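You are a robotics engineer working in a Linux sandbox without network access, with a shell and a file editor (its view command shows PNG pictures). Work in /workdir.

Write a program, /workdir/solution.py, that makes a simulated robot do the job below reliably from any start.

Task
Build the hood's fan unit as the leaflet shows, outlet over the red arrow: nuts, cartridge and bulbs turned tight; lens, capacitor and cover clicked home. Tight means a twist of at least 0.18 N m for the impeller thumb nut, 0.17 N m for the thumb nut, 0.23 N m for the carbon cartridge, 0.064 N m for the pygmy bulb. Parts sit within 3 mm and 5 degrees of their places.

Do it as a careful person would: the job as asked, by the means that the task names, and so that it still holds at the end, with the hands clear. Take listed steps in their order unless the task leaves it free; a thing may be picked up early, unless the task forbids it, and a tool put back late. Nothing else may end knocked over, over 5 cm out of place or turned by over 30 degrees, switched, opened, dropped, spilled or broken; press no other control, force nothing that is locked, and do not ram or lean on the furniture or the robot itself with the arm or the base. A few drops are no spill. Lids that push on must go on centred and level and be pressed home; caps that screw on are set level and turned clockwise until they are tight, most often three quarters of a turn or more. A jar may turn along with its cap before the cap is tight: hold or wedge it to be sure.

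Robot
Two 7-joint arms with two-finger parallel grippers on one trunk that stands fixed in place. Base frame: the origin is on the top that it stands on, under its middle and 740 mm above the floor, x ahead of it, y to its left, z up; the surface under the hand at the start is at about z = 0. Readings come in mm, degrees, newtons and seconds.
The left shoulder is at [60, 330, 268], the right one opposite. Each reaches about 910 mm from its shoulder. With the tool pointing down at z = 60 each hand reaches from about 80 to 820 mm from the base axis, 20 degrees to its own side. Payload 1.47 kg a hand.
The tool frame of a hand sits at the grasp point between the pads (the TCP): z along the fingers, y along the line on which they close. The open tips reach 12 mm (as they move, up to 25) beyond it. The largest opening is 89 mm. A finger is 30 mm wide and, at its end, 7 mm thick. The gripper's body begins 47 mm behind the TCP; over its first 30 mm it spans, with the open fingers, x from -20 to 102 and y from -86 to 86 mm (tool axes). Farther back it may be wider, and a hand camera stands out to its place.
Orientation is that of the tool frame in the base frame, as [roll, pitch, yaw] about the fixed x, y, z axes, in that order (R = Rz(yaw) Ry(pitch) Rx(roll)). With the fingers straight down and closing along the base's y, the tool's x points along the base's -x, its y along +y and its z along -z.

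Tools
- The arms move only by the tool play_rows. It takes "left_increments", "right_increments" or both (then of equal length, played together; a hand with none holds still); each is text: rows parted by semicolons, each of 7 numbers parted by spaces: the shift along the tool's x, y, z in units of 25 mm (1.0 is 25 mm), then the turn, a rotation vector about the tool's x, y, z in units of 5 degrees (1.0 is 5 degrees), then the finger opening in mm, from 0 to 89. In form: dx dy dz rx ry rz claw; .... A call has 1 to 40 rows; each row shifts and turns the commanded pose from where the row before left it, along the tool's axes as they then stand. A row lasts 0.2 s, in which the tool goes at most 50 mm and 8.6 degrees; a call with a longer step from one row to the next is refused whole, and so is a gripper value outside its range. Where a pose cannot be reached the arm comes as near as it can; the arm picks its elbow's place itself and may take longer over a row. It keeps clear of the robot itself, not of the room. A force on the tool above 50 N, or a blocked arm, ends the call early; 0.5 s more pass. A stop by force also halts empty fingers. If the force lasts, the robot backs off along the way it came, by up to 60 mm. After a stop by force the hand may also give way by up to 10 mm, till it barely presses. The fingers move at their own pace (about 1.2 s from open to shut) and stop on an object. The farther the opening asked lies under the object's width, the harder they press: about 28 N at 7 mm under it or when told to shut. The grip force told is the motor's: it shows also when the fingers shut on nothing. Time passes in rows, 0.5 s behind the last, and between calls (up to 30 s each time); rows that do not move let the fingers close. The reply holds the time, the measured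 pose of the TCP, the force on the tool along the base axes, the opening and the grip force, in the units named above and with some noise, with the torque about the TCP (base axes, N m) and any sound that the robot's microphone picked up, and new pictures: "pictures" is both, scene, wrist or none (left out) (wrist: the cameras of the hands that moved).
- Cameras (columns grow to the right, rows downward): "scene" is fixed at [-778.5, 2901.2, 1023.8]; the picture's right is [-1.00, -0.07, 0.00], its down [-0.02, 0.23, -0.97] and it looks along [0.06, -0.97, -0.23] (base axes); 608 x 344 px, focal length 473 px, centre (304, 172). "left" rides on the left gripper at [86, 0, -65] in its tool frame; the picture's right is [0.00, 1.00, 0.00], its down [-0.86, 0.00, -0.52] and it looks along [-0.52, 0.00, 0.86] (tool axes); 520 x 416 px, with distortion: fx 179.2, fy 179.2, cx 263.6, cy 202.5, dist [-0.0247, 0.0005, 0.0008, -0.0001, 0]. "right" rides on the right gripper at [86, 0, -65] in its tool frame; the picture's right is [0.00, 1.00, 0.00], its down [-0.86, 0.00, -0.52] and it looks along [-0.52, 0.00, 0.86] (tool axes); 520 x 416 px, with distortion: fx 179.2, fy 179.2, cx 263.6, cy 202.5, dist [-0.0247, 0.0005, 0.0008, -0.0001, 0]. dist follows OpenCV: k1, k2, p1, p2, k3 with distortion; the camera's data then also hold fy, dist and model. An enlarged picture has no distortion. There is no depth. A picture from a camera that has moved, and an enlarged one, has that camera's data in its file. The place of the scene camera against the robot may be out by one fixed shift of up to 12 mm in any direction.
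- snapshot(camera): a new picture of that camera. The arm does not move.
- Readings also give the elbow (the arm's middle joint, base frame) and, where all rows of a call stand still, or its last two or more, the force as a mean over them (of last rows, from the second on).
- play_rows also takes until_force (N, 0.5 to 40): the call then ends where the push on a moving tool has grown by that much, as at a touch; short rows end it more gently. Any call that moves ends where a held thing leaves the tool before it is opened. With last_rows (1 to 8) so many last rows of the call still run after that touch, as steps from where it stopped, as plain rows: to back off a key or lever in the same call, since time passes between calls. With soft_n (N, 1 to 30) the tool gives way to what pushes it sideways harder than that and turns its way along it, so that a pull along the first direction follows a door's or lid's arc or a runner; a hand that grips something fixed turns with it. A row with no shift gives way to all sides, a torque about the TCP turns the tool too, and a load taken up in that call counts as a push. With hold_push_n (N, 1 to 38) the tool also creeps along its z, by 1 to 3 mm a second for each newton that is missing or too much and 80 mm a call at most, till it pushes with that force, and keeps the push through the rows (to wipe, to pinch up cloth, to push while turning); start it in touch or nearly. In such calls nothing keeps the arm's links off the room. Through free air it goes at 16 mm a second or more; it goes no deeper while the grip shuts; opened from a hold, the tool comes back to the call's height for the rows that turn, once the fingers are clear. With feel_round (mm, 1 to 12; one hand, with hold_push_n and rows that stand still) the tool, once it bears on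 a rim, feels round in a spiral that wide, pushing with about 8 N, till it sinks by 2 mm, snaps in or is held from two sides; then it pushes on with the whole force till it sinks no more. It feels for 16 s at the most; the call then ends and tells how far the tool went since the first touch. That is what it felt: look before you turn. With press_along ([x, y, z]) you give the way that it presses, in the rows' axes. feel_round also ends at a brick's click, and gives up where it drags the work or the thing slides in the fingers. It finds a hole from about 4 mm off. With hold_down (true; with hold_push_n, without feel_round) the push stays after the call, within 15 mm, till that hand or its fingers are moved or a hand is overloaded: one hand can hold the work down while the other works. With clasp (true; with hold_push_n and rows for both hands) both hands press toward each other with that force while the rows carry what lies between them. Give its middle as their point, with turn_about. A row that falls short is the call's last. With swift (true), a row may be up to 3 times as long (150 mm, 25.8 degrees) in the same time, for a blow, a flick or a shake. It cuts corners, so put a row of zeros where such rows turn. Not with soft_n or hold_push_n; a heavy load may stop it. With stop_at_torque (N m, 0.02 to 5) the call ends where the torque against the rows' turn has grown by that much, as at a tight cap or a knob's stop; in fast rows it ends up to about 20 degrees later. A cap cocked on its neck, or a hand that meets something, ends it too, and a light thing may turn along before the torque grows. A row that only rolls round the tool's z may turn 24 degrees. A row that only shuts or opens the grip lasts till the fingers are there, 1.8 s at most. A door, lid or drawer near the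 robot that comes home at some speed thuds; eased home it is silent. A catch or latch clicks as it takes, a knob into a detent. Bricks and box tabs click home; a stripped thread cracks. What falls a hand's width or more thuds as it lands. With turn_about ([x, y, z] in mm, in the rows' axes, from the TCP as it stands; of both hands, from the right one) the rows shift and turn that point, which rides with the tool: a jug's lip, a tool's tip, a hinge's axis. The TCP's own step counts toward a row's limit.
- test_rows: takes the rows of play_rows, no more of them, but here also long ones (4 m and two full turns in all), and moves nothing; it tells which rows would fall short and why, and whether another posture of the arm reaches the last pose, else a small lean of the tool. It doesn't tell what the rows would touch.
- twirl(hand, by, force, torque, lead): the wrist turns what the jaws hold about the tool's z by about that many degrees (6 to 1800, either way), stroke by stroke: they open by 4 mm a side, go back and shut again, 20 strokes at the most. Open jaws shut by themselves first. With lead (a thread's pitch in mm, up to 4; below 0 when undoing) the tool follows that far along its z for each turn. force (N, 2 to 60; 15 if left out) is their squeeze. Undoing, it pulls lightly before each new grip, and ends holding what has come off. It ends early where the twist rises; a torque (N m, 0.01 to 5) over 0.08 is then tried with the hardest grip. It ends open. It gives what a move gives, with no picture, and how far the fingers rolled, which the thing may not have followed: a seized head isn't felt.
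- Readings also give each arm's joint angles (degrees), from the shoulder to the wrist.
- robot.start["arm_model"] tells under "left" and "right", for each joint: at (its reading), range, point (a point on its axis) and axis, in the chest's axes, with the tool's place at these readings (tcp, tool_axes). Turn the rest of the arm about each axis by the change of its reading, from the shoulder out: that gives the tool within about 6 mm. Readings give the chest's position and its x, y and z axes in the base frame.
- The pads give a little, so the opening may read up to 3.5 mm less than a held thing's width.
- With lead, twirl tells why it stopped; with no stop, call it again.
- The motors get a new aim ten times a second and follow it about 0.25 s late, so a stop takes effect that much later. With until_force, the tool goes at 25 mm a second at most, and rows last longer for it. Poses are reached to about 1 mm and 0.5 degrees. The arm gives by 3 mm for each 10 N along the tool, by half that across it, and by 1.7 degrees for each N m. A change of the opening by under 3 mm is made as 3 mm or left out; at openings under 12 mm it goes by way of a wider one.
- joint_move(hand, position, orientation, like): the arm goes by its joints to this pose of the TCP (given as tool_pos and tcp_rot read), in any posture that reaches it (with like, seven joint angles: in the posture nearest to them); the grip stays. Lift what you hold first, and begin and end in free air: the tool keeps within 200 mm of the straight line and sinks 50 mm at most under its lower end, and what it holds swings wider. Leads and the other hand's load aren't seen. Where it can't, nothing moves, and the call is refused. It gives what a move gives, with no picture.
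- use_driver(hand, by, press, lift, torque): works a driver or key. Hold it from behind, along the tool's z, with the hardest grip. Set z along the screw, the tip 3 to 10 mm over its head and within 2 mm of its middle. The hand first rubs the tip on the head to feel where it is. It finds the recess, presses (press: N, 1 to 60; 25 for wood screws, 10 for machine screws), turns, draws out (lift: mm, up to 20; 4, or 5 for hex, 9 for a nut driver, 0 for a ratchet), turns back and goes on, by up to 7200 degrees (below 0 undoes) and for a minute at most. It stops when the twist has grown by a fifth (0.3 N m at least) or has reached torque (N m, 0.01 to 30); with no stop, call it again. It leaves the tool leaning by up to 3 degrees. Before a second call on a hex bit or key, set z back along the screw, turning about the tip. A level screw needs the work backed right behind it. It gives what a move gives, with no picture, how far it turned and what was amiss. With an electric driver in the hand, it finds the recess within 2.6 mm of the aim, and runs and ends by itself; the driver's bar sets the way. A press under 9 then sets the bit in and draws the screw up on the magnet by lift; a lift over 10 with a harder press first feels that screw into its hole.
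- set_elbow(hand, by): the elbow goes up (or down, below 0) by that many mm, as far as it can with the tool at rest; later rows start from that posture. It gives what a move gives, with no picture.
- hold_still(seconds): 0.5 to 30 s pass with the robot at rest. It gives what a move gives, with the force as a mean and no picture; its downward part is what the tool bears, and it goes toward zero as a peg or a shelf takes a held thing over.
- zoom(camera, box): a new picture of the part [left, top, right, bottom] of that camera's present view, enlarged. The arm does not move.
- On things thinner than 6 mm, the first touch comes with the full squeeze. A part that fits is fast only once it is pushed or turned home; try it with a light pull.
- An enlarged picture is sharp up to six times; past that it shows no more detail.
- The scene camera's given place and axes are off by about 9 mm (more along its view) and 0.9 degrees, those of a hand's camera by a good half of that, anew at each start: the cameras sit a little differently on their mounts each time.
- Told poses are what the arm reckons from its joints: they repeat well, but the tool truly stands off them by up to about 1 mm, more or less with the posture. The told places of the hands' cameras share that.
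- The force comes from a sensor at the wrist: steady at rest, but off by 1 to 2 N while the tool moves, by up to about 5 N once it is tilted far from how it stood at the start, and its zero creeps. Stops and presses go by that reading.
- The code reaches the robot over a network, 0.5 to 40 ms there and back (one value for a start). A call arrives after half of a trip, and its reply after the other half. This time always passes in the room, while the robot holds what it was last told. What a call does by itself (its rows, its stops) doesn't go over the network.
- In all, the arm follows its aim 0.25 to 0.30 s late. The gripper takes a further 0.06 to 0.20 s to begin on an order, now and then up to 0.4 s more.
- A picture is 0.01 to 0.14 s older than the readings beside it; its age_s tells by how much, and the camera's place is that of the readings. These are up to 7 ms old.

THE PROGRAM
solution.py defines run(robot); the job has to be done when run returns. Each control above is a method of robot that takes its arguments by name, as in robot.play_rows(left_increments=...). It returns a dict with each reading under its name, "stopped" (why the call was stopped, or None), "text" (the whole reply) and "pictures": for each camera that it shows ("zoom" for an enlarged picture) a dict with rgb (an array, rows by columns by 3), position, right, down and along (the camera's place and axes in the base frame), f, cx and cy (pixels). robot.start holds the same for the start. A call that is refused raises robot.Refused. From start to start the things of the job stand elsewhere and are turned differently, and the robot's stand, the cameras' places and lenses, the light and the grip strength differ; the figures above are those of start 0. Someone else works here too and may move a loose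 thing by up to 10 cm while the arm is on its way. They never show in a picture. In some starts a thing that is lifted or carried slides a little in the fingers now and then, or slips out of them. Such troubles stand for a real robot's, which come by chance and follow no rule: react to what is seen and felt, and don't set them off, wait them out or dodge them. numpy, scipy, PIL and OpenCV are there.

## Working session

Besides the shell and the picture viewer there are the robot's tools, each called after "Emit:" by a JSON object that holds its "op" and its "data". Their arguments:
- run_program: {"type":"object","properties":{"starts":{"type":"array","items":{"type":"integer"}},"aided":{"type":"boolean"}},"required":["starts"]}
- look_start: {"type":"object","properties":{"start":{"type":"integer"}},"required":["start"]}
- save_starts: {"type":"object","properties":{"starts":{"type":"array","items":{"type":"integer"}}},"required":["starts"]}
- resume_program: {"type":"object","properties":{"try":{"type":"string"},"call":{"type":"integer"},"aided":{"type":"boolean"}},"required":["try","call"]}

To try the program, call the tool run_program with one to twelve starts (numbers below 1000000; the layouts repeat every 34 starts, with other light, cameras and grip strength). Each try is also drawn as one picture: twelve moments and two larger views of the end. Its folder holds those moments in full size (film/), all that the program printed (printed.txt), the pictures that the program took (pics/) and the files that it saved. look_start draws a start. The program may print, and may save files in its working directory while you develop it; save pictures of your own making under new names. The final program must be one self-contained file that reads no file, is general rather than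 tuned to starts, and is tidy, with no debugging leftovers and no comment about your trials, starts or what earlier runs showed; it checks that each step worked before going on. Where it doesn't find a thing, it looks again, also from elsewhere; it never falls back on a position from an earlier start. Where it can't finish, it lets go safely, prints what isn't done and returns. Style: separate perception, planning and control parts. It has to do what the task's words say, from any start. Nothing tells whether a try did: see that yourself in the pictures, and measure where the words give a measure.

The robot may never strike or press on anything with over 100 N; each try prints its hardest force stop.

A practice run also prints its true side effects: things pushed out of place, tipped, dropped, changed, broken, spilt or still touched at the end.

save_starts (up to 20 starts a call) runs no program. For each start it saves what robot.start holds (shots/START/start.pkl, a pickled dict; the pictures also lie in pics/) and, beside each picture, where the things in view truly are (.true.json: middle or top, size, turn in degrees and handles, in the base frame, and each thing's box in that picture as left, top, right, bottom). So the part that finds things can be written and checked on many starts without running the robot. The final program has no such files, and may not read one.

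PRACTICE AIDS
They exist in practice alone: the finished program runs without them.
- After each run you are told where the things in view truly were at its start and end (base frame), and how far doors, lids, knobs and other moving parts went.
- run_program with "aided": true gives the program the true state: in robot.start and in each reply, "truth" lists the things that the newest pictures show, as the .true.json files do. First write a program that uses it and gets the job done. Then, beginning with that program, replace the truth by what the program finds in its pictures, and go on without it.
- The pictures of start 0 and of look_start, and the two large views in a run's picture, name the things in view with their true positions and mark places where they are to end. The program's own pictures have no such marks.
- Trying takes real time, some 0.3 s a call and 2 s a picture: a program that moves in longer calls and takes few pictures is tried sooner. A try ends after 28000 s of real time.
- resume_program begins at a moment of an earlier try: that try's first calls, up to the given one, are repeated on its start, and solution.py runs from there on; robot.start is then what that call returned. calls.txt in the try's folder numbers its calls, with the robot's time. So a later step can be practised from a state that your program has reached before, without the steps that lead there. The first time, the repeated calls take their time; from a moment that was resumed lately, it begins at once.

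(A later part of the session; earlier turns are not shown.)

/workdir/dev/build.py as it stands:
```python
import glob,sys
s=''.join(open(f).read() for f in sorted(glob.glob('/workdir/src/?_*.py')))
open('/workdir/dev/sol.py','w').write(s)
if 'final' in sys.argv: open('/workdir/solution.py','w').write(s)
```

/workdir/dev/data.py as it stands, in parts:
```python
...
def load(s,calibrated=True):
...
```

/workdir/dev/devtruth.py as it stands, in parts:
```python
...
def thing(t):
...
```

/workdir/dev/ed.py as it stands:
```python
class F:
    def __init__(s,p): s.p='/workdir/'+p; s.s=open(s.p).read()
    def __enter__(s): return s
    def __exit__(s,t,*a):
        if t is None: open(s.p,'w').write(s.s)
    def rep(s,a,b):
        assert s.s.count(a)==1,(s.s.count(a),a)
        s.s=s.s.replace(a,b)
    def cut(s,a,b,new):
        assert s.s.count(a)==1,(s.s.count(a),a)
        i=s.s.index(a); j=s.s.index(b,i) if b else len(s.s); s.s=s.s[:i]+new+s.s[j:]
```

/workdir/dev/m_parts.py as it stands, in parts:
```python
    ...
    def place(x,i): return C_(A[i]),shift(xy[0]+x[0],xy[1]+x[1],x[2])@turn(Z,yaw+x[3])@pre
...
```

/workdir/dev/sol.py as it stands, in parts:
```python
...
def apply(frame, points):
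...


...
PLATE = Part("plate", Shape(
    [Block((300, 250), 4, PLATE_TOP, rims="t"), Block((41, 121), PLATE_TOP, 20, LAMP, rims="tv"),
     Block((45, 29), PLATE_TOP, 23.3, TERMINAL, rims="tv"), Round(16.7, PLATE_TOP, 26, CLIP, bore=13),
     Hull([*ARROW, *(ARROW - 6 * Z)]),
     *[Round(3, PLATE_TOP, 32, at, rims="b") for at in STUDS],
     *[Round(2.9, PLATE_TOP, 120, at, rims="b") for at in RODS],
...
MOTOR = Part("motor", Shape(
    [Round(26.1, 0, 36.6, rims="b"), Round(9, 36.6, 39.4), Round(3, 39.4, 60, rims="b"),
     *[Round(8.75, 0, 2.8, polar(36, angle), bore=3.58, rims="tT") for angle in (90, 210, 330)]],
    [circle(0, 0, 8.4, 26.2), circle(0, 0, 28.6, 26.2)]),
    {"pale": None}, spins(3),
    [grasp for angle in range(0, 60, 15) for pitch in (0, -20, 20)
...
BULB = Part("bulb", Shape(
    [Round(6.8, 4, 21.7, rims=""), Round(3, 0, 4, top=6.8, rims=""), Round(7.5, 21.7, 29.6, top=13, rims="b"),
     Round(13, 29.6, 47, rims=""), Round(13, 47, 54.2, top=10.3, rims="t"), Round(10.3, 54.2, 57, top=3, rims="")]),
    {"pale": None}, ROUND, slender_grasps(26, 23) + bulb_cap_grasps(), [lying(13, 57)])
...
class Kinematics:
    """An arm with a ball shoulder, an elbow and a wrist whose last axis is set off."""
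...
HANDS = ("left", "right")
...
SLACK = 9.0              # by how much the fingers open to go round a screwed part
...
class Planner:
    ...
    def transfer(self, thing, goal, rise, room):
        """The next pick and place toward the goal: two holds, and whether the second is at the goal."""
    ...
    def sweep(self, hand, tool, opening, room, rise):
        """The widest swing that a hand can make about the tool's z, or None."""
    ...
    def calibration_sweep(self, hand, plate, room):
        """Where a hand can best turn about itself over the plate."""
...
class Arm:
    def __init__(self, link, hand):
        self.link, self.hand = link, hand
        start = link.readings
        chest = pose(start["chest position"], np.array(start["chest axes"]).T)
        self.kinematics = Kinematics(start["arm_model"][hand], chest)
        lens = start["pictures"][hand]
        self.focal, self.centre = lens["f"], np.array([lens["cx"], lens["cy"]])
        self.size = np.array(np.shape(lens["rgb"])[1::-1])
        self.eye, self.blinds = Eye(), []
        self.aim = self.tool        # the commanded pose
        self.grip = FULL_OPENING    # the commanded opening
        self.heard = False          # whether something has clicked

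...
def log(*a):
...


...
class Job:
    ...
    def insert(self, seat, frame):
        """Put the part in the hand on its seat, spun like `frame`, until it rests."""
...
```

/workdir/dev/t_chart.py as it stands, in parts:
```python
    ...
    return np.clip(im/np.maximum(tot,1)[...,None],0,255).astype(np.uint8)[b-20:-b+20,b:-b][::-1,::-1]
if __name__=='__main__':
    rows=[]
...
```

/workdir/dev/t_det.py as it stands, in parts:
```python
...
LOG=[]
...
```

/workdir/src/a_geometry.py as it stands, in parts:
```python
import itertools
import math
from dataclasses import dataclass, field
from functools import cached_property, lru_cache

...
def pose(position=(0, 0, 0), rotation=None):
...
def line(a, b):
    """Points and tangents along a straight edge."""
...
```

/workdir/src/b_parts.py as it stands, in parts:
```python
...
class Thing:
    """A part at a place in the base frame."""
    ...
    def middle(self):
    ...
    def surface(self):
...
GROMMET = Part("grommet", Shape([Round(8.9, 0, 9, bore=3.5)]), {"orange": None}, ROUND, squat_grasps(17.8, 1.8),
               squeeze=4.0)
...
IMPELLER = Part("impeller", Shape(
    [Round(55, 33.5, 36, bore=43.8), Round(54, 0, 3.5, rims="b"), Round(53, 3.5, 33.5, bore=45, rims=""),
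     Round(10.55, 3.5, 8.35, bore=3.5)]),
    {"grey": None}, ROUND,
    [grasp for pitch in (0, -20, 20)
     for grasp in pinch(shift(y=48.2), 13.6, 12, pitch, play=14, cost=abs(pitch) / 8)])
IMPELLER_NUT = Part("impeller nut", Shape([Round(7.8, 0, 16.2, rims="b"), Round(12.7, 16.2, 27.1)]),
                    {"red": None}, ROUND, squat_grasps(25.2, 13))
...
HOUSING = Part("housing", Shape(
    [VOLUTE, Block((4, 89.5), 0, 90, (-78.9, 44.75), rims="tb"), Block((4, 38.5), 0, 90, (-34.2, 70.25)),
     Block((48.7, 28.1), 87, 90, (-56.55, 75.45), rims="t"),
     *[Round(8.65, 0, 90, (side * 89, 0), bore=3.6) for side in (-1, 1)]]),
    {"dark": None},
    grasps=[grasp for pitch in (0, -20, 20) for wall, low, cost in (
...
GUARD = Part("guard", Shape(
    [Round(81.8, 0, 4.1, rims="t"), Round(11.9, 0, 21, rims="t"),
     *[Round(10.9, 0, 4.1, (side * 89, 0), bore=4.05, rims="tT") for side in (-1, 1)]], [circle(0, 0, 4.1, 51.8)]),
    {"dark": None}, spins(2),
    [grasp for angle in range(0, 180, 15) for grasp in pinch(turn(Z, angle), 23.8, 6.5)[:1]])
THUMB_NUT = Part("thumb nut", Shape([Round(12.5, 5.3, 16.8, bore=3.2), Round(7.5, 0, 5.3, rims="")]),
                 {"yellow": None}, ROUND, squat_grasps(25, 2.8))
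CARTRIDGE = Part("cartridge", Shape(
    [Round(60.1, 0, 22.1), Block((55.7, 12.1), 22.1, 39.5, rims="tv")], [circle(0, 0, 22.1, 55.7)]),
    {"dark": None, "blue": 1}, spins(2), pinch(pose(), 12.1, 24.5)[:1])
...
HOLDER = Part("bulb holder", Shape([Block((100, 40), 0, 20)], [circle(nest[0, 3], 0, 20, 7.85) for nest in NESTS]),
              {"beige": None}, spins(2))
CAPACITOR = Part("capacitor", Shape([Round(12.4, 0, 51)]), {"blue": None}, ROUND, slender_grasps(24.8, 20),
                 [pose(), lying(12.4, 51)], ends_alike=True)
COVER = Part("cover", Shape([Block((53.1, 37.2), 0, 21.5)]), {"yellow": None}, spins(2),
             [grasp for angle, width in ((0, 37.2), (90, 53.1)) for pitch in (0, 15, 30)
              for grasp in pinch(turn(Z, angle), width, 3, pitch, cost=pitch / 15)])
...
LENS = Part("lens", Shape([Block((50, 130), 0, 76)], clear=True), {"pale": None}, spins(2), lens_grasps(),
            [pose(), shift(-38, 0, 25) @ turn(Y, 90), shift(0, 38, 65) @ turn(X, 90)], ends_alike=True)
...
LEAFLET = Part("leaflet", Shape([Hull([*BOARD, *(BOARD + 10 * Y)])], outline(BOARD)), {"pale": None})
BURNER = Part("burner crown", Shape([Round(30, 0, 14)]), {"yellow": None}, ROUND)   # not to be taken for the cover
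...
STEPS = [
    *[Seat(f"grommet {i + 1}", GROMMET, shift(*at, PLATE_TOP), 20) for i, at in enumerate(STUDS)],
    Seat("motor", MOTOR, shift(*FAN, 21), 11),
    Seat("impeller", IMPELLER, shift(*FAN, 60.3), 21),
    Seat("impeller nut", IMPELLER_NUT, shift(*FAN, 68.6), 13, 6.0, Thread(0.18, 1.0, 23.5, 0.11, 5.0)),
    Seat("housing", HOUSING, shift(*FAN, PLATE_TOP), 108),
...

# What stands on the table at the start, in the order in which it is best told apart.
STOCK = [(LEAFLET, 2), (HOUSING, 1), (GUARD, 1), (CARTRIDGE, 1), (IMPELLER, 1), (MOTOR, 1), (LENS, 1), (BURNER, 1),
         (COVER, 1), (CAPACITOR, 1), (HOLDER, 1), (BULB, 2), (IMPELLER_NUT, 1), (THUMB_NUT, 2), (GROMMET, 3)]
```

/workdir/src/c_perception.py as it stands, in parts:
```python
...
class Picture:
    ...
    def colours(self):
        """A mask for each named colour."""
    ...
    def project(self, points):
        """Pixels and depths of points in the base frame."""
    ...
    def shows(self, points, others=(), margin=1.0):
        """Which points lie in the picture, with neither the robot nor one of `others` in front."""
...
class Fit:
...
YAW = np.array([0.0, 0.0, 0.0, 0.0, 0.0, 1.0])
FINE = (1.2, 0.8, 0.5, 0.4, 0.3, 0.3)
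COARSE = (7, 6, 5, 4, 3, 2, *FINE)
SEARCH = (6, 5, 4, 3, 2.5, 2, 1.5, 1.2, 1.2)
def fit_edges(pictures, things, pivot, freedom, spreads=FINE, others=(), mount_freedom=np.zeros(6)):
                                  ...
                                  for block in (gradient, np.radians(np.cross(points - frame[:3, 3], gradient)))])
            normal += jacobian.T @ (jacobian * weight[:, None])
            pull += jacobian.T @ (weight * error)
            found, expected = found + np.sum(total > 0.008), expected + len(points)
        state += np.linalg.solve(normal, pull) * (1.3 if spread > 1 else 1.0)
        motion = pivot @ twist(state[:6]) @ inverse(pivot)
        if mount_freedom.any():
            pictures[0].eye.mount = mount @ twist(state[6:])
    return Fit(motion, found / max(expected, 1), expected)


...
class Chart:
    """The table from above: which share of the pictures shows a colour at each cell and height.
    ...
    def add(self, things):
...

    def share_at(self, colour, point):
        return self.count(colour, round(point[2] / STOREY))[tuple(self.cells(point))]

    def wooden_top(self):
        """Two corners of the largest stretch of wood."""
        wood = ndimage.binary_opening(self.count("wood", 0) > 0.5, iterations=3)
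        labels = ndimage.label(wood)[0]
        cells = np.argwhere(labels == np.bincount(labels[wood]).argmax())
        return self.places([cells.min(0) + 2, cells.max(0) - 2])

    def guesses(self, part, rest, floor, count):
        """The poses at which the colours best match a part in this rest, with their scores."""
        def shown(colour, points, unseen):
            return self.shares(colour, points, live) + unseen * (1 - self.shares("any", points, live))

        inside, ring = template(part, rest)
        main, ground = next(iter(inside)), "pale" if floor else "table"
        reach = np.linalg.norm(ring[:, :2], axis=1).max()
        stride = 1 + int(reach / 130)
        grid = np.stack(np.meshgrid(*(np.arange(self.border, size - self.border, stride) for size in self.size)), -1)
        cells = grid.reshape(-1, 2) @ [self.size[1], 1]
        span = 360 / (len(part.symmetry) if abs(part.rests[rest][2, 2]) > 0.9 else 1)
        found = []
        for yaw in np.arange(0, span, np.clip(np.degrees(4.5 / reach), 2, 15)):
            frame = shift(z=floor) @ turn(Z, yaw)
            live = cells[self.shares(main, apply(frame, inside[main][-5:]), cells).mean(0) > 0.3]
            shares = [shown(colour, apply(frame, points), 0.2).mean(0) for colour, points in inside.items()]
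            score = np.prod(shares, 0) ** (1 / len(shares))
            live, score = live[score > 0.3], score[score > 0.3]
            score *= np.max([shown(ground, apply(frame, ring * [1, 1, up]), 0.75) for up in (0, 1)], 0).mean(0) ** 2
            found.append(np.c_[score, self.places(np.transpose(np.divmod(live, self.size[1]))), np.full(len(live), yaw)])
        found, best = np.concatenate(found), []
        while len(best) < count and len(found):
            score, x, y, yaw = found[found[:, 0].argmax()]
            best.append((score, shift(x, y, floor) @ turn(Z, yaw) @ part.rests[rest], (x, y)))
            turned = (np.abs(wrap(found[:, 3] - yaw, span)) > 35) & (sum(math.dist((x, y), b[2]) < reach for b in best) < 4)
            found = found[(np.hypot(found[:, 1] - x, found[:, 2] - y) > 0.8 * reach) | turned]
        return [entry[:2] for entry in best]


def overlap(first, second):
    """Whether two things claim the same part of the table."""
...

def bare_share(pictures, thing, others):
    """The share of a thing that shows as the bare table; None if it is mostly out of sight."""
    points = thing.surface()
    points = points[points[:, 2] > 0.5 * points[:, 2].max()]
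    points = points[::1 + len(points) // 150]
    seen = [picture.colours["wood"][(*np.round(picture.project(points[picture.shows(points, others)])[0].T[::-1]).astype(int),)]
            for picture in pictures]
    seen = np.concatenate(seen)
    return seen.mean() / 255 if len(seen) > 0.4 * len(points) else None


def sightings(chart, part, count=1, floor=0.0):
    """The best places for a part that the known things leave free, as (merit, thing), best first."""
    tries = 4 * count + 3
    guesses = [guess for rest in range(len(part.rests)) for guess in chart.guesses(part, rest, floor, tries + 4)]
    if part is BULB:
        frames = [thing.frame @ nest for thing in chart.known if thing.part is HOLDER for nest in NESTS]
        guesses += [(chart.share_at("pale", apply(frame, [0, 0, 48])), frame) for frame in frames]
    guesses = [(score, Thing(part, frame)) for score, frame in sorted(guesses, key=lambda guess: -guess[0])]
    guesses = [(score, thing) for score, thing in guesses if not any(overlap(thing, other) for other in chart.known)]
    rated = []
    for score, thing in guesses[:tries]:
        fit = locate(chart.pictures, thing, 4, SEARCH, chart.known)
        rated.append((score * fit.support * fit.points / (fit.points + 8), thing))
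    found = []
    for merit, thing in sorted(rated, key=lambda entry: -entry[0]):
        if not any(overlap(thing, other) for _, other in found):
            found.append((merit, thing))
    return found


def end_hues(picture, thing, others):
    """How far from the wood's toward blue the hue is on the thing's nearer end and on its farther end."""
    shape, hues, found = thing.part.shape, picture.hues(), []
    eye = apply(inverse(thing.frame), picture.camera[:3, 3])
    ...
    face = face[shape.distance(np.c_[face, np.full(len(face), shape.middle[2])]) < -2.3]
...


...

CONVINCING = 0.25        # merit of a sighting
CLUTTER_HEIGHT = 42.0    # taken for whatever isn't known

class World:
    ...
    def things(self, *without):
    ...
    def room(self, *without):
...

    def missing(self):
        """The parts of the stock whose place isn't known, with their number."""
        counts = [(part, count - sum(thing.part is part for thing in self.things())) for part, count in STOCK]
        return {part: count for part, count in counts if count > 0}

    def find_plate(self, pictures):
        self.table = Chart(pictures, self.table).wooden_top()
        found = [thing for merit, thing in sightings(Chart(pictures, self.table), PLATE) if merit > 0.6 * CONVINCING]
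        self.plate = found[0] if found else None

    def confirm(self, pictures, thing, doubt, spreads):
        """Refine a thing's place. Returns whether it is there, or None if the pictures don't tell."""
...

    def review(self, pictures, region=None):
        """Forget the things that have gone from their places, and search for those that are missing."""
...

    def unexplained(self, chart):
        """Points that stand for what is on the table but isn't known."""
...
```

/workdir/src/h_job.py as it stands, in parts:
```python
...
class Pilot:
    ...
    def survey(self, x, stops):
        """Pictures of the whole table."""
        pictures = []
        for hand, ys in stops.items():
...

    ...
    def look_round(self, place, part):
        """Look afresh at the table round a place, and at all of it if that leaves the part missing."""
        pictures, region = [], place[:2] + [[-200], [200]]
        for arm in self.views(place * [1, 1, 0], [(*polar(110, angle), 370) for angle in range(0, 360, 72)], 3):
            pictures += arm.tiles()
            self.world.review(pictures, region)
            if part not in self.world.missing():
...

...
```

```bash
        if load and load.arm.holding():
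            self.set_down(load.hold.frame)
        elif load:
            self.place = load.arm.tool[:3, 3]
            self.world.loose.remove(load.thing)
            self.load = None
        self.pilot.look_round(self.place, part)

    def fit(self, seat):
        for _ in range(ATTEMPTS):
            try:
                if self.attempt(seat):
                    return
            except Trouble as trouble:
                print(f"{seat.name}: {trouble}; looking again")
                self.recover(seat.part)
        raise Trouble(f"the {seat.name} couldn't be fitted")

    def run(self):
        try:
            self.pilot.take_stock()
            for seat in STEPS:
                self.fit(seat)
        except Trouble as trouble:
            print(f"Gave up: {trouble}")
        for arm in self.pilot.arms.values():
            self.pilot.park(arm)
        undone = [seat.name for seat in STEPS if seat not in self.world.mounted]
        print("Not done: " + ", ".join(undone) if undone else "The fan unit is built.")


def run(robot):
    Job(robot).run()
E
cat > /tmp/e.py <<'E'
import sys; sys.path.insert(0,'/workdir/dev')
from ed import F
with F('src/f_control.py') as f:
    f.rep('''            for row in batch:
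''','''            self.heard |= "snap" in reply["text"] or "click" in reply["text"]
            for row in batch:
''')
    f.rep('''        self.grip = FULL_OPENING    # the commanded opening
''','''        self.grip = FULL_OPENING    # the commanded opening
        self.heard = False          # whether something has clicked
''')
    f.rep('''    def picture(self, box):''','''    def feel_round(self, width):
        """Feel for a hole below what the hand holds."""
        down = -self.aim[2, :3]
        return self.play([np.zeros(6)] * 3, hold_push_n=8, feel_round=width, press_along=down.tolist())

    def picture(self, box):''')
with F('src/c_perception.py') as f:
    f.rep('''        return [self.plate, *(Thing(seat.part, self.plate.frame @ frame) for seat, frame in self.mounted.items())]
''','''        mounted = [Thing(seat.part, self.plate.frame @ frame) for seat, frame in self.mounted.items()]
        return [self.plate, *mounted] if self.plate else []
''')
E
python /tmp/e.py; python build.py
cat > t_det.py <<'E'
from data import *
import sys,time,sol
np.set_printoptions(precision=1,suppress=True,linewidth=200)
LOG=[]
sol.log=lambda *a: LOG.append(a)
for s in map(int,sys.argv[1:]):
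    t0=time.time(); pics,T,D=load(s,False); true=[t for t in map(thing,T) if t]; LOG.clear()
    W=World(FIX); W.find_plate(pics); P=[t for t in true if t.part is PLATE][0]
    out='plate %s %.1f |'%((W.plate.frame-P.frame)[:2,3],wrap(heading(W.plate.frame[:2,0])-heading(P.frame[:2,0])))
    for p in pics: p.eye.mount=D['mount'][[d['hand'] for d in D['pics']][pics.index(p)]]
    locate(pics,W.plate,5,SEARCH)
    W.review(pics)
    for t in true:
        if t.part is not PLATE and not any(o.part is t.part and np.linalg.norm(o.middle-t.middle)<10 for o in W.loose): out+=' MISS %s %s'%(t.part.name,t.middle)
    out+=' missing %s'%{p.name:n for p,n in W.missing().items()}
    st=dict(STOCK); st={p.name:n for p,n in st.items()}
    out+=' weakest '+' '.join('%s %.2f'%(n,m) for m,n in sorted((a[2][st[a[1]]-1][0],a[1]) for a in LOG if a[0]=='sighted' and a[1]!='leaflet' and len(a[2])>=st[a[1]])[:2])
    out+=' next '+' '.join('%s %.2f'%(n,m) for m,n in sorted((a[2][st[a[1]]][0],a[1]) for a in LOG if a[0]=='sighted' and a[1]!='leaflet' and len(a[2])>st[a[1]])[-2:])
    c=W.clutter[W.clutter[:,2]==42]; near=c[np.abs(c[:,1]-P.frame[1,3])<520]
    out+=' clutter %d near %d %s'%(len(c),len(near),near[::max(1,len(near)//2)][:2,:2].astype(int).tolist())
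    for t in W.loose:
        if t.part.ends_alike:
            tt=[x for x in true if x.part is t.part]
            if tt and tt[0].frame[:3,2]@t.frame[:3,2]<0: t.frame=t.frame@shift(z=t.part.shape.high[2])@turn(X,180)
    pickle.dump((W.table,W.plate.frame,[(t.part.name,t.frame) for t in W.loose],W.clutter),open('/tmp/world%d.pkl'%s,'wb'))
    print(s,'%.0fs'%(time.time()-t0),out,flush=True)
E
export OMP_NUM_THREADS=1; timeout 570 python t_det.py $(seq 0 16) >/tmp/a.txt 2>&1 & timeout 570 python t_det.py $(seq 17 33) > /tmp/b.txt 2>&1; wait; cat /tmp/a.txt /tmp/b.txt | cut -c1-250
```

```text
0 23s plate [1.7 3.8] -0.1 | MISS bulb [538. 344.  33.] missing {'bulb': 1} weakest bulb 0.17 motor 0.33 next burner crown 0.23 bulb holder 0.29 clutter 3329 near 13 [[321, -246], [345, -246]]
1 17s plate [ 2.8 -3.5] 0.5 | MISS motor [328.  -8.  30.] missing {'leaflet': 1} weakest motor 0.46 lens 0.52 next bulb 0.23 burner crown 0.33 clutter 167 near 7 [[-27, -342], [339, -738]]
2 17s plate [-0.5  0.6] -0.1 | MISS motor [289.   4.  30.] missing {'leaflet': 1} weakest motor 0.42 burner crown 0.44 next burner crown 0.24 housing 0.27 clutter 144 near 2 [[-30, -342], [-30, -336]]
3 23s plate [3.3 1.6] 0.0 | MISS bulb [519. 412.  33.] missing {'bulb': 1} weakest bulb 0.22 motor 0.57 next burner crown 0.29 bulb holder 0.30 clutter 3278 near 0 []
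4 17s plate [ 0.7 -1.7] 0.5 | MISS bulb [528.  49.  33.] MISS bulb [530.  -7.  33.] missing {'leaflet': 1, 'bulb': 2} weakest bulb 0.20 bulb holder 0.39 next lens 0.34 impeller 0.38 clutter 429 near 10 [[-33, -336], [339, -636]]
5 17s plate [1.7 0.9] -1.4 | MISS motor [323. 215.  30.] MISS bulb [516. 108.  33.] MISS lens [ 502. -392.   38.] missing {'leaflet': 1, 'bulb': 1} weakest bulb 0.19 lens 0.29 next lens 0.26 burner crown 0.27 clutter 1126 near 204 [[447, -414], [507,
6 16s plate [ 1.8 -2.2] 0.0 | MISS motor [ 73. 108.  30.] MISS bulb [529. -29.  33.] missing {'leaflet': 1} weakest bulb 0.26 motor 0.55 next impeller 0.27 lens 0.29 clutter 443 near 0 []
7 17s plate [-1.6 -5.8] -0.2 | MISS motor [112. 151.  30.] MISS bulb [533.  12.  33.] MISS bulb [525. -43.  33.] missing {'leaflet': 1, 'bulb': 2} weakest bulb 0.20 bulb holder 0.34 next lens 0.28 impeller 0.30 clutter 431 near 1 [[-30, -336]]
8 17s plate [ 3.3 -1.5] 0.7 | MISS motor [441. 364.  30.] missing {'leaflet': 1} weakest bulb 0.49 lens 0.53 next lens 0.30 impeller 0.32 clutter 419 near 6 [[330, -642], [348, -642]]
9 18s plate [-1.2 -1.4] -0.9 | MISS motor [261. 126.  30.] missing {'leaflet': 1} weakest motor 0.39 housing 0.53 next lens 0.31 impeller 0.35 clutter 422 near 1 [[-30, -336]]
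10 20s plate [0.  4.6] -0.9 | MISS motor [347. 257.  30.] missing {'leaflet': 1} weakest motor 0.38 bulb 0.41 next impeller 0.28 burner crown 0.31 clutter 1137 near 3 [[-36, -336], [-36, -330]]
11 18s plate [1.7 0.1] 0.3 | MISS motor [289.  49.  30.] missing {'leaflet': 1} weakest bulb 0.44 motor 0.44 next bulb 0.22 burner crown 0.24 clutter 159 near 11 [[327, -744], [345, -744]]
12 19s plate [4.8 2.9] -0.2 | MISS motor [160.  33.  30.] MISS bulb [ 437. -136.   33.] missing {'leaflet': 1, 'bulb': 1} weakest bulb 0.19 motor 0.48 next bulb holder 0.31 burner crown 0.36 clutter 205 near 30 [[-114, -132], [-108, -102]]
13 20s plate [ 3.7 -1.2] 0.3 | MISS motor [287. 230.  30.] MISS bulb [538.  94.  33.] MISS bulb [533.  38.  33.] missing {'leaflet': 1, 'bulb': 2} weakest bulb 0.16 bulb holder 0.49 next lens 0.29 burner crown 0.30 clutter 1096 near 0 []
14 24s plate [-5.1 -2.7] 0.1 | MISS bulb [478. 428.  33.] MISS bulb [477. 372.  33.] missing {'bulb': 2} weakest bulb 0.22 bulb holder 0.41 next bulb holder 0.26 burner crown 0.30 clutter 3555 near 2 [[-78, 222], [294, -186]]
15 19s plate [3.3 2.7] -1.0 | MISS motor [326.  19.  30.] MISS bulb [ 515. -128.   33.] missing {'leaflet': 1, 'bulb': 1} weakest bulb 0.23 bulb holder 0.53 next burner crown 0.27 bulb holder 0.28 clutter 158 near 1 [[-27, -336]]
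Traceback (most recent call last):
  File "/workdir/dev/t_det.py", line 9, in <module>
    out='plate %s %.1f |'%((W.plate.frame-P.frame)[:2,3],wrap(heading(W.plate.frame[:2,0])-heading(P.frame[:2,0])))
                            ^^^^^^^^^^^^^
AttributeError: 'NoneType' object has no attribute 'frame'
17 21s plate [12.6  0.9] 0.5 | missing {} weakest cartridge 0.55 thumb nut 0.55 next housing 0.21 burner crown 0.30 clutter 2503 near 0 []
18 18s plate [-4.7  5.3] -0.2 | MISS motor [323. 215.  30.] missing {'leaflet': 1} weakest motor 0.53 bulb 0.61 next impeller 0.26 lens 0.35 clutter 1141 near 0 []
19 20s plate [-3.4  5.8] 0.0 | MISS motor [255. 333.  30.] missing {} weakest motor 0.54 burner crown 0.60 next bulb holder 0.26 lens 0.30 clutter 1095 near 0 []
20 20s plate [ 2.1 -6.1] 0.2 | MISS bulb [509. 350.  33.] missing {'bulb': 1} weakest bulb 0.20 lens 0.33 next burner crown 0.26 capacitor 0.26 clutter 2491 near 0 []
21 23s plate [-3.7 -1.5] 0.1 | MISS bulb [463. 543.  33.] missing {'bulb': 1} weakest bulb 0.25 capacitor 0.48 next bulb holder 0.28 burner crown 0.32 clutter 3619 near 8 [[-90, 198], [-78, 198]]
22 19s plate [-1.6  3.4] -0.3 | MISS motor [323. 329.  30.] MISS bulb [527. 138.  33.] missing {'leaflet': 1, 'bulb': 1} weakest bulb 0.21 bulb holder 0.52 next bulb holder 0.27 lens 0.35 clutter 2541 near 3 [[-36, -336], [-36, -330]]
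23 21s plate [-0.2  1.4] -0.0 | MISS motor [ 76. 450.  30.] MISS bulb [471. 384.  33.] missing {'bulb': 1} weakest bulb 0.20 lens 0.40 next bulb holder 0.24 housing 0.26 clutter 2930 near 7 [[-81, 198], [-75, 204]]
24 17s plate [1.1 6.3] 0.6 | MISS motor [321.  29.  30.] MISS bulb [ 521. -148.   33.] missing {'leaflet': 1} weakest bulb 0.28 motor 0.45 next bulb 0.23 burner crown 0.24 clutter 139 near 2 [[-27, -342], [-27, -336]]
25 18s plate [0.3 4.8] -0.1 | missing {'leaflet': 1} weakest capacitor 0.50 motor 0.56 next impeller 0.31 lens 0.33 clutter 1173 near 2 [[-30, -336], [342, -534]]
26 24s plate [ 3.2 -1.4] 0.4 | MISS motor [ 64. 654.  30.] missing {} weakest bulb 0.44 burner crown 0.53 next burner crown 0.24 bulb holder 0.27 clutter 3638 near 0 []
27 23s plate [13.6 -4.4] 0.0 | MISS motor [282. 621.  30.] MISS bulb [516. 522.  33.] missing {'bulb': 1} weakest bulb 0.16 lens 0.38 next impeller 0.24 burner crown 0.30 clutter 3637 near 0 []
28 19s plate [-3.5 -4.7] -0.5 | MISS motor [112. 126.  30.] missing {'leaflet': 1} weakest motor 0.54 bulb 0.55 next lens 0.28 impeller 0.32 clutter 433 near 4 [[-33, -342], [-27, -342]]
29 18s plate [ 2.  10.1] -0.5 | MISS motor [325.  -1.  30.] missing {'leaflet': 1} weakest burner crown 0.40 motor 0.42 next burner crown 0.26 bulb 0.27 clutter 163 near 4 [[333, -738], [345, -738]]
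30 23s plate [-6.  -6.1] 0.1 | MISS bulb [528. 255.  33.] MISS bulb [516. 200.  33.] missing {'bulb': 2} weakest bulb 0.19 bulb holder 0.31 next impeller 0.17 bulb holder 0.19 clutter 2482 near 2 [[-30, -336], [342, -336]]
31 25s plate [-5.  -8.1] -0.2 | MISS motor [ 70. 444.  30.] missing {} weakest bulb 0.41 burner crown 0.46 next burner crown 0.27 bulb holder 0.29 clutter 3277 near 0 []
32 17s plate [ 3.9 -3.5] 0.0 | MISS motor [333. -20.  30.] missing {'leaflet': 1, 'burner crown': 1} weakest burner crown 0.19 motor 0.41 next thumb nut 0.23 cover 0.26 clutter 154 near 18 [[321, -750], [345, -750]]
33 27s plate [4.9 0.6] 0.8 | MISS motor [337. 335.  30.] MISS bulb [506. 150.  33.] missing {'leaflet': 1, 'bulb': 1} weakest bulb 0.21 bulb holder 0.30 next burner crown 0.29 lens 0.40 clutter 2473 near 0 []
```

```bash
cd /workdir/dev; cat > /tmp/e.py <<'E'
import sys; sys.path.insert(0,'/workdir/dev')
from ed import F
with F('src/c_perception.py') as f:
    f.cut('''def bare_share(''','''def sightings''','''def colour_share(pictures, colour, thing, others):
    """The share of a thing's upper half that shows in a colour; None if it is mostly out of sight."""
    points = thing.surface()
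    points = points[points[:, 2] > thing.middle[2]]
    points, seen = points[::1 + len(points) // 150], []
    for picture in pictures:
        columns, rows = np.round(picture.project(points[picture.shows(points, others)])[0].T).astype(int)
        seen.extend(picture.colours[colour][rows, columns] / 255)
    return np.mean(seen) if len(seen) > 0.4 * len(points) else None


''')
    f.rep('''(chart.share_at("pale", apply(frame, [0, 0, 48])), frame) for frame in frames]''','''((colour_share(chart.pictures, "pale", Thing(BULB, frame), chart.known) or 0) ** 2, frame) for frame in frames]''')
    f.cut('''    def share_at(''','''    def wooden_top''','')
    f.rep('''bare_share(pictures, thing, others)''','''colour_share(pictures, "wood", thing, others)''')
    f.rep('''        found = [thing for merit, thing in sightings(Chart(pictures, self.table), PLATE) if merit > 0.6 * CONVINCING]
        self.plate = found[0] if found else None''','''        found = sightings(Chart(pictures, self.table), PLATE)
        log("plate sighted", [(round(m, 2), t.middle.round()) for m, t in found[:2]])
        self.plate = found[0][1] if found else None''')
with F('dev/t_det.py') as f:
    f.rep("np.linalg.norm(o.middle-t.middle)<10","np.linalg.norm(o.middle-t.middle)<(18 if t.part is MOTOR else 10)")
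    f.rep("    pickle.dump(","    out+=' '+str([a[-1][:2] for a in LOG if a[0]=='plate sighted' or a[1]=='lens']).replace('np.float64','').replace('array','')*(len(sys.argv)<8)\n    pickle.dump(")
E
python /tmp/e.py; python build.py; export OMP_NUM_THREADS=1; python t_det.py 16 5 20 >/tmp/a.txt 2>&1 & python t_det.py 27 33 4 > /tmp/b.txt 2>&1; wait; cat /tmp/a.txt /tmp/b.txt | cut -c1-450
```

```text
16 25s plate [-2.   0.3] -0.4 | missing {'leaflet': 1} weakest motor 0.43 grommet 0.56 next lens 0.31 impeller 0.36 clutter 1187 near 3 [[-36, -336], [-36, -330]] [[((0.13), ([342., -10.,  62.])), ((0.06), ([ 684., -126.,   62.]))], [((0.65), ([ 487., -449.,   25.])), ((0.31), ([ 525., -778.,   65.]))]]
5 23s plate [1.7 0.9] -1.4 | MISS lens [ 502. -392.   38.] missing {'leaflet': 1} weakest lens 0.29 guard 0.47 next lens 0.26 burner crown 0.27 clutter 1126 near 204 [[447, -414], [507, -366]] [[((0.27), ([330.,  -4.,  62.])), ((0.08), ([705.,  48.,  62.]))], [((0.29), ([ 516., -781.,   65.])), ((0.26), ([ 501., -395.,   38.]))]]
20 25s plate [ 2.1 -6.1] 0.2 | missing {} weakest lens 0.33 burner crown 0.47 next burner crown 0.26 capacitor 0.26 clutter 2491 near 0 [] [[((0.29), ([339., 186.,  62.])), ((0.08), ([710., 239.,  62.]))], [((0.33), ([ 404., -265.,   25.])), ((0.15), ([ 291., -538.,   65.]))]]
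27 29s plate [13.6 -4.4] 0.0 | missing {} weakest lens 0.38 motor 0.42 next impeller 0.24 burner crown 0.30 clutter 3637 near 0 [] [[((0.37), ([351., 392.,  62.])), ((0.09), ([722., 287.,  62.]))], [((0.38), ([441., -47.,  25.])), ((0.2), ([ 293., -793.,   65.]))]]
33 27s plate [4.9 0.6] 0.8 | missing {'leaflet': 1} weakest bulb holder 0.30 motor 0.34 next burner crown 0.29 lens 0.40 clutter 2473 near 0 [] [[((0.44), ([342., 109.,  62.])), ((0.09), ([713.,  -5.,  62.]))], [((0.53), ([ 488., -317.,   25.])), ((0.4), ([ 521., -711.,   65.]))]]
4 21s plate [ 0.7 -1.7] 0.5 | missing {'leaflet': 1} weakest bulb holder 0.39 bulb 0.46 next lens 0.34 impeller 0.38 clutter 429 near 10 [[-33, -336], [339, -636]] [[((0.26), ([ 351., -125.,   62.])), ((0.12), ([ 700., -200.,   62.]))], [((0.71), ([ 518., -521.,   25.])), ((0.34), ([ 287., -770.,   65.]))]]
```

```bash
cd /workdir/dev; cat > /tmp/e.py <<'E'
import sys; sys.path.insert(0,'/workdir/dev')
from ed import F
with F('src/b_parts.py') as f:
    f.rep("(LEAFLET, 2)","(LEAFLET, 1)")
with F('src/c_perception.py') as f:
    f.rep('''    return Fit(motion, found / max(expected, 1), expected)''','''    return Fit(motion, found / max(expected, 1) / (FAINTNESS if things[0].part.shape.clear else 1), expected)''')
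    f.rep('''FINE = (1.2,''','''FAINTNESS = 0.75   # share of a clear thing's edges that show at best
FINE = (1.2,''')
    f.rep('''Chart(pictures, self.table), PLATE)''','''Chart(pictures, self.table, self.table + [[150], [-150]]), PLATE)''')
    f.cut('''    def review(self''','''    def unexplained''','''    def review(self, pictures, place=None):
        """Forget the things that have gone, and search for those that are missing: round a place, or everywhere."""
        middle, reach = (self.plate.middle, WORK_AREA) if place is None else (place, NEIGHBOURHOOD)
        for thing in [thing for thing in self.loose if np.abs(thing.middle - middle)[:2].max() < reach]:
            if self.confirm(pictures, thing, 4, SEARCH) is False:
                self.loose.remove(thing)
        chart = Chart(pictures, self.table, middle[:2] + [[-reach], [reach]])
        chart.add(self.things())
        for part, count in self.missing().items():
            found = sightings(chart, part, count)
            log("sighted", part.name, [(round(m, 2), t.middle.round()) for m, t in found[:count + 1]])
            found = [thing for merit, thing in found[:count] if merit > CONVINCING]
            self.loose += found
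            chart.add(found)
        if place is None:
            self.clutter = self.unexplained(chart)

''')
    f.rep('''CONVINCING = 0.25        # merit of a sighting
''','''CONVINCING = 0.27        # merit of a sighting
WORK_AREA = 660.0        # how far from the plate parts are sought
NEIGHBOURHOOD = 200.0    # how far from its last place a part is sought first
''')
with F('src/h_job.py') as f:
    f.rep("pictures, region = [], place[:2] + [[-200], [200]]","pictures = []")
    f.rep("self.world.review(pictures, region)","self.world.review(pictures, place)")
E
python /tmp/e.py; python build.py; export OMP_NUM_THREADS=1; timeout 570 python t_det.py $(seq 0 16) >/tmp/a.txt 2>&1 & timeout 570 python t_det.py $(seq 17 33) > /tmp/b.txt 2>&1; wait; cat /tmp/a.txt /tmp/b.txt | sed 's/plate \[.*|//; s/clutter.*near/near/' | cut -c1-170
```

```text
0 22s  missing {} weakest motor 0.34 bulb holder 0.39 next capacitor 0.22 bulb holder 0.28 near 18 [[321, -248], [345, -242]] 
1 21s  missing {} weakest motor 0.45 capacitor 0.55 next lens 0.24 burner crown 0.34 near 5 [[-27, -340], [339, -736]] 
2 22s  missing {} weakest motor 0.42 burner crown 0.44 next burner crown 0.25 housing 0.27 near 2 [[-30, -342], [-30, -336]] 
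3 23s  missing {} weakest motor 0.57 bulb 0.58 next burner crown 0.28 bulb holder 0.30 near 0 [] 
4 20s  missing {} weakest bulb holder 0.38 bulb 0.47 next burner crown 0.32 lens 0.45 near 6 [[327, -639], [345, -639]] 
5 23s  missing {} weakest lens 0.35 guard 0.46 next burner crown 0.27 housing 0.27 near 0 [] 
6 20s  missing {} weakest bulb 0.51 motor 0.53 next burner crown 0.28 lens 0.42 near 0 [] 
7 20s  missing {} weakest bulb holder 0.35 motor 0.53 next burner crown 0.24 lens 0.38 near 2 [[-30, -340], [-30, -334]] 
8 21s  missing {} weakest bulb 0.47 capacitor 0.54 next burner crown 0.30 lens 0.42 near 6 [[330, -641], [348, -641]] 
9 23s  missing {} weakest motor 0.40 bulb 0.53 next burner crown 0.25 lens 0.43 near 1 [[-30, -338]] 
10 21s  missing {} weakest motor 0.39 bulb 0.41 next bulb holder 0.24 burner crown 0.27 near 3 [[-36, -334], [-36, -328]] 
11 19s  missing {} weakest burner crown 0.42 bulb 0.43 next burner crown 0.23 lens 0.27 near 12 [[327, -744], [345, -738]] 
12 20s  missing {} weakest motor 0.50 bulb 0.51 next bulb holder 0.32 burner crown 0.36 near 30 [[-114, -133], [-108, -103]] 
13 21s  missing {} weakest bulb holder 0.48 motor 0.49 next capacitor 0.26 burner crown 0.28 near 0 [] 
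14 22s  missing {} weakest bulb holder 0.41 guard 0.50 next bulb holder 0.25 burner crown 0.31 near 3 [[288, -186], [294, -186]] 
15 22s  missing {} weakest motor 0.51 bulb holder 0.53 next burner crown 0.26 bulb holder 0.28 near 2 [[-27, -341], [-27, -335]] 
16 21s  missing {} weakest motor 0.43 grommet 0.57 next bulb holder 0.22 burner crown 0.31 near 5 [[-36, -338], [-36, -326]] 
17 24s  missing {} weakest capacitor 0.54 cartridge 0.55 next housing 0.21 burner crown 0.30 near 0 [] 
18 20s  missing {} weakest motor 0.54 bulb 0.60 next bulb holder 0.21 burner crown 0.25 near 0 [] 
19 23s  missing {} weakest motor 0.52 burner crown 0.59 next burner crown 0.23 bulb holder 0.26 near 0 [] 
20 22s  missing {} weakest lens 0.46 burner crown 0.48 next housing 0.22 burner crown 0.28 near 0 [] 
21 22s  MISS leaflet [ 590.  -640.   134.5] missing {} weakest bulb 0.47 capacitor 0.49 next bulb holder 0.28 burner crown 0.31 near 8 [[-90, 197], [-78, 197]] 
22 21s  missing {} weakest bulb holder 0.52 burner crown 0.58 next bulb holder 0.27 burner crown 0.27 near 3 [[-36, -336], [-36, -330]] 
23 22s  missing {} weakest lens 0.53 motor 0.55 next bulb holder 0.24 capacitor 0.24 near 5 [[-81, 202], [-75, 238]] 
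24 20s  missing {} weakest motor 0.43 burner crown 0.44 next bulb 0.26 burner crown 0.27 near 2 [[-27, -343], [-27, -337]] 
25 21s  missing {} weakest housing 0.34 capacitor 0.51 next burner crown 0.24 housing 0.25 near 5 [[-30, -339], [546, 404]] 
26 22s  missing {} weakest bulb 0.36 burner crown 0.51 next lens 0.22 burner crown 0.26 near 0 [] 
27 20s  missing {} weakest motor 0.42 burner crown 0.43 next capacitor 0.18 burner crown 0.28 near 0 [] 
28 20s  missing {} weakest motor 0.54 bulb 0.55 next burner crown 0.26 lens 0.48 near 3 [[-33, -336], [-33, -330]] 
29 21s  missing {} weakest burner crown 0.35 motor 0.41 next bulb holder 0.26 burner crown 0.26 near 2 [[339, -736], [345, -736]] 
30 24s  missing {} weakest bulb holder 0.30 thumb nut 0.36 next bulb 0.19 burner crown 0.20 near 1 [[-30, -335]] 
31 23s  missing {} weakest bulb 0.40 burner crown 0.47 next bulb holder 0.22 burner crown 0.25 near 0 [] 
32 20s  missing {} weakest burner crown 0.29 motor 0.41 next bulb 0.17 burner crown 0.21 near 16 [[321, -748], [345, -748]] 
33 23s  missing {} weakest bulb holder 0.30 motor 0.34 next bulb holder 0.24 burner crown 0.28 near 0 [] 
```

```bash
cd /workdir/dev; cat > /tmp/e.py <<'E'
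import sys; sys.path.insert(0,'/workdir/dev')
from ed import F
with F('src/b_parts.py') as f:
    f.cut("# What stands on the table at the start",None,'''# What stands on the table at the start. Each group is sought in what those before it leave unexplained.
STOCK = [{LEAFLET: 1, HOUSING: 1, GUARD: 1, CARTRIDGE: 1, IMPELLER: 1},
         {MOTOR: 1, LENS: 1, HOLDER: 1, BURNER: 1, COVER: 1, CAPACITOR: 1},
         {BULB: 2, IMPELLER_NUT: 1, THUMB_NUT: 2, GROMMET: 3}]
''')
with F('src/c_perception.py') as f:
    f.rep("WORK_AREA = 660.0","WORK_AREA = 625.0")
    f.cut('''    def missing(self):''','''    def find_plate''','''    def missing(self):
        """The parts of the stock whose place isn't known, with their number."""
        return Counter({part: count for group in STOCK for part, count in group.items()}) - Counter(
            thing.part for thing in self.things())

''')
    f.cut('''        for part, count in self.missing().items():''','''        if place is None:''','''        for group in STOCK:
            missing, found = self.missing(), []
            seen = [entry for part in group if part in missing for entry in sightings(chart, part, missing[part])]
            log("sighted", [(t.part.name, round(float(m), 2), *t.middle[:2].round().tolist()) for m, t in seen if m > 0.2])
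            for merit, thing in sorted(seen, key=lambda entry: -entry[0]):
                if merit > CONVINCING and thing.part in self.missing() and not any(overlap(thing, other) for other in found):
                    found.append(thing)
                    self.loose.append(thing)
            chart.add(found)
''')
    f.cut('''    found = []
    for merit, thing in sorted(rated''','''def end_hues''','''    return sorted(rated, key=lambda entry: -entry[0])


''')
    f.rep('''    """The best places for a part that the known things leave free, as (merit, thing), best first."""''','''    """Likely places for a part that the known things leave free, as (merit, thing), best first."""''')
with F('src/a_geometry.py') as f:
    f.rep("import math\n","import math\nfrom collections import Counter\n")
with F('dev/t_det.py') as f:
    f.cut("    st=dict(STOCK)","    c=W.clutter","")
    f.cut("    out+=' '+str(","    pickle.dump(","")
E
python /tmp/e.py; python build.py; cat > t_plan.py <<'E'
import time,pickle,sys,sol
from devtruth import *
np.set_printoptions(precision=0,suppress=True,linewidth=180)
PARTS={p.name:p for p in vars(sol).values() if isinstance(p,Part)}
def world(s):
    st=pickle.load(open(f'../shots/{s}/start.pkl','rb'))
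    P=Planner({h:Kinematics(st['arm_model'][h],pose(st['chest position'])) for h in HANDS})
    W=World(P.fixtures); W.table,pf,L,W.clutter=pickle.load(open('/tmp/world%d.pkl'%s,'rb')); W.plate=Thing(PLATE,pf); W.loose=[Thing(PARTS[n],f) for n,f in L]
    return P,W
if __name__=='__main__':
  for s in map(int,sys.argv[1:]):
    P,W=world(s); t0=time.time(); line=[]
    for h in HANDS:
        sw=P.calibration_sweep(h,W.plate,World.room(W,*W.loose))
        if not sw or sw.last-sw.first<230: line.append('CAL %s %s'%(h,sw and (sw.first,sw.last)))
    for seat in STEPS:
        goal=W.plate.frame@seat.frame; out=[]
        th=min([t for t in W.loose if t.part is seat.part],key=lambda t:np.linalg.norm(t.middle-goal[:3,3])); worst=0
        for k in range(5):
            r=P.transfer(th,goal,seat.entry+15,W.room(th))
            if not r: out.append('NONE at %s'%th.middle); worst=99; break
            a,b,fin=r; out.append('%s%d %.0f,%.0f'%(a.hand[0],seat.part.grasps.index(a.grasp),a.cost,b.cost)); worst=max(worst,a.cost,b.cost)
            if fin: break
            th.frame=b.frame
        if seat.thread:
            g=seat.part.grasps[0]; sws=[P.sweep(h,goal@g.frame,g.width+SLACK,W.room(th),40) for h in HANDS]
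            wd=max([x.last-x.first for x in sws if x],default=0)
            if wd<(100 if seat.part is BULB else 220): out.append('SWEEP %d'%wd); worst=99
        if worst>11 or len(out)>1: line.append('%s: %s'%(seat.name,' > '.join(out)))
        W.loose.remove(th); W.mounted[seat]=seat.frame
    print(s,'%.0fs'%(time.time()-t0),' | '.join(line),flush=True)
E
export OMP_NUM_THREADS=1; (python t_det.py $(seq 0 16) >/tmp/a.txt 2>&1; python t_plan.py $(seq 0 16) > /tmp/pa.txt 2>&1) & (python t_det.py $(seq 17 33) > /tmp/b.txt 2>&1; python t_plan.py $(seq 17 33) > /tmp/pb.txt 2>&1); wait; cat /tmp/a.txt /tmp/b.txt | grep -E "MISS|missing \{'|rror" | cut -c1-200; cat /tmp/pa.txt /tmp/pb.txt | cut -c1-260
```

```text
Still running in the background as job /tmp/bash_jobs.1000/a03626ed2765 (pid 5059).
```

```bash
cat /tmp/a.txt /tmp/b.txt | grep -E "MISS|missing \{'|rror" | cut -c1-200; cat /tmp/pa.txt /tmp/pb.txt | cut -c1-260
```

```text
21 22s plate [-3.7 -1.5] 0.1 | MISS leaflet [ 590.  -640.   134.5] missing {} clutter 1956 near 10 [[-90, 196], [-84, 208]]
32 20s plate [ 3.9 -3.5] 0.0 | missing {'burner crown': 1} clutter 152 near 18 [[321, -749], [345, -749]]
0 66s thumb nut 1: l1 2,4 > SWEEP 0 | capacitor: NONE at [630.   4.  12.] | lens: r20 1,1 > l16 3,3
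1 61s bulb 1: NONE at [ 524. -196.   13.] | lens: r12 4,1 > r17 3,3
2 80s bulb 1: l8 5,1 > r3 1,1 | lens: r14 1,1 > r17 3,3
3 75s capacitor: l9 2,1 > r6 1,1 | lens: l14 1,1 > l17 3,3
4 79s cover: r3 2,1 > l9 1,1 | lens: r15 1,1 > r11 3,3
5 54s capacitor: l9 1,1 > l3 1,1
6 89s thumb nut 1: r3 11,3 | bulb 2: r11 4,4 > r3 1,1 | capacitor: r9 1,1 > l6 1,1 | lens: r14 1,1 > r17 3,3
7 63s lens: r13 1,1 > l10 3,3
8 66s bulb 1: r11 4,4 > r5 1,1 | capacitor: l9 1,1 > l3 1,1
9 74s capacitor: r9 2,1 > l6 1,1 | lens: r15 1,1 > r11 3,3
10 93s bulb 1: NONE at [559.  47.  13.] | bulb 2: l8 1,1 > l6 1,1 | capacitor: r8 1,1 > r3 1,1 | lens: r12 2,1 > r23 3,3
17 62s bulb 2: NONE at [527. 359.  13.] | lens: r18 1,1 > l11 3,3
18 62s lens: r19 1,1 > l11 3,3
19 78s bulb 1: l9 4,1 > l3 1,1 | lens: r21 1,1 > r10 3,3
20 78s capacitor: r9 2,1 > r6 1,1 | lens: r21 1,1 > r10 3,3
21 74s capacitor: l9 7,1 > r6 1,1 | lens: r14 1,1 > l17 3,3
22 75s capacitor: r8 1,1 > r6 1,1 | lens: r20 1,1 > r17 3,3
23 39s bulb 1: NONE at [473. 256.  13.]
24 58s bulb 2: NONE at [510. -52.  13.] | lens: r12 1,1 > r23 3,3
25 96s bulb 1: l11 4,4 > l3 1,1 | bulb 2: l12 4,4 > l3 1,1 | lens: r14 2,1 > r11 3,3
26 76s bulb 2: l11 4,4 > r3 1,1 | lens: r14 1,1 > l17 3,3
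27 58s CAL right (np.float64(-60.0), np.float64(150.0)) | lens: l12 1,1 > l17 3,3
28 75s capacitor: r9 1,1 > r6 1,2 | lens: r26 1,1 > r17 3,3
```

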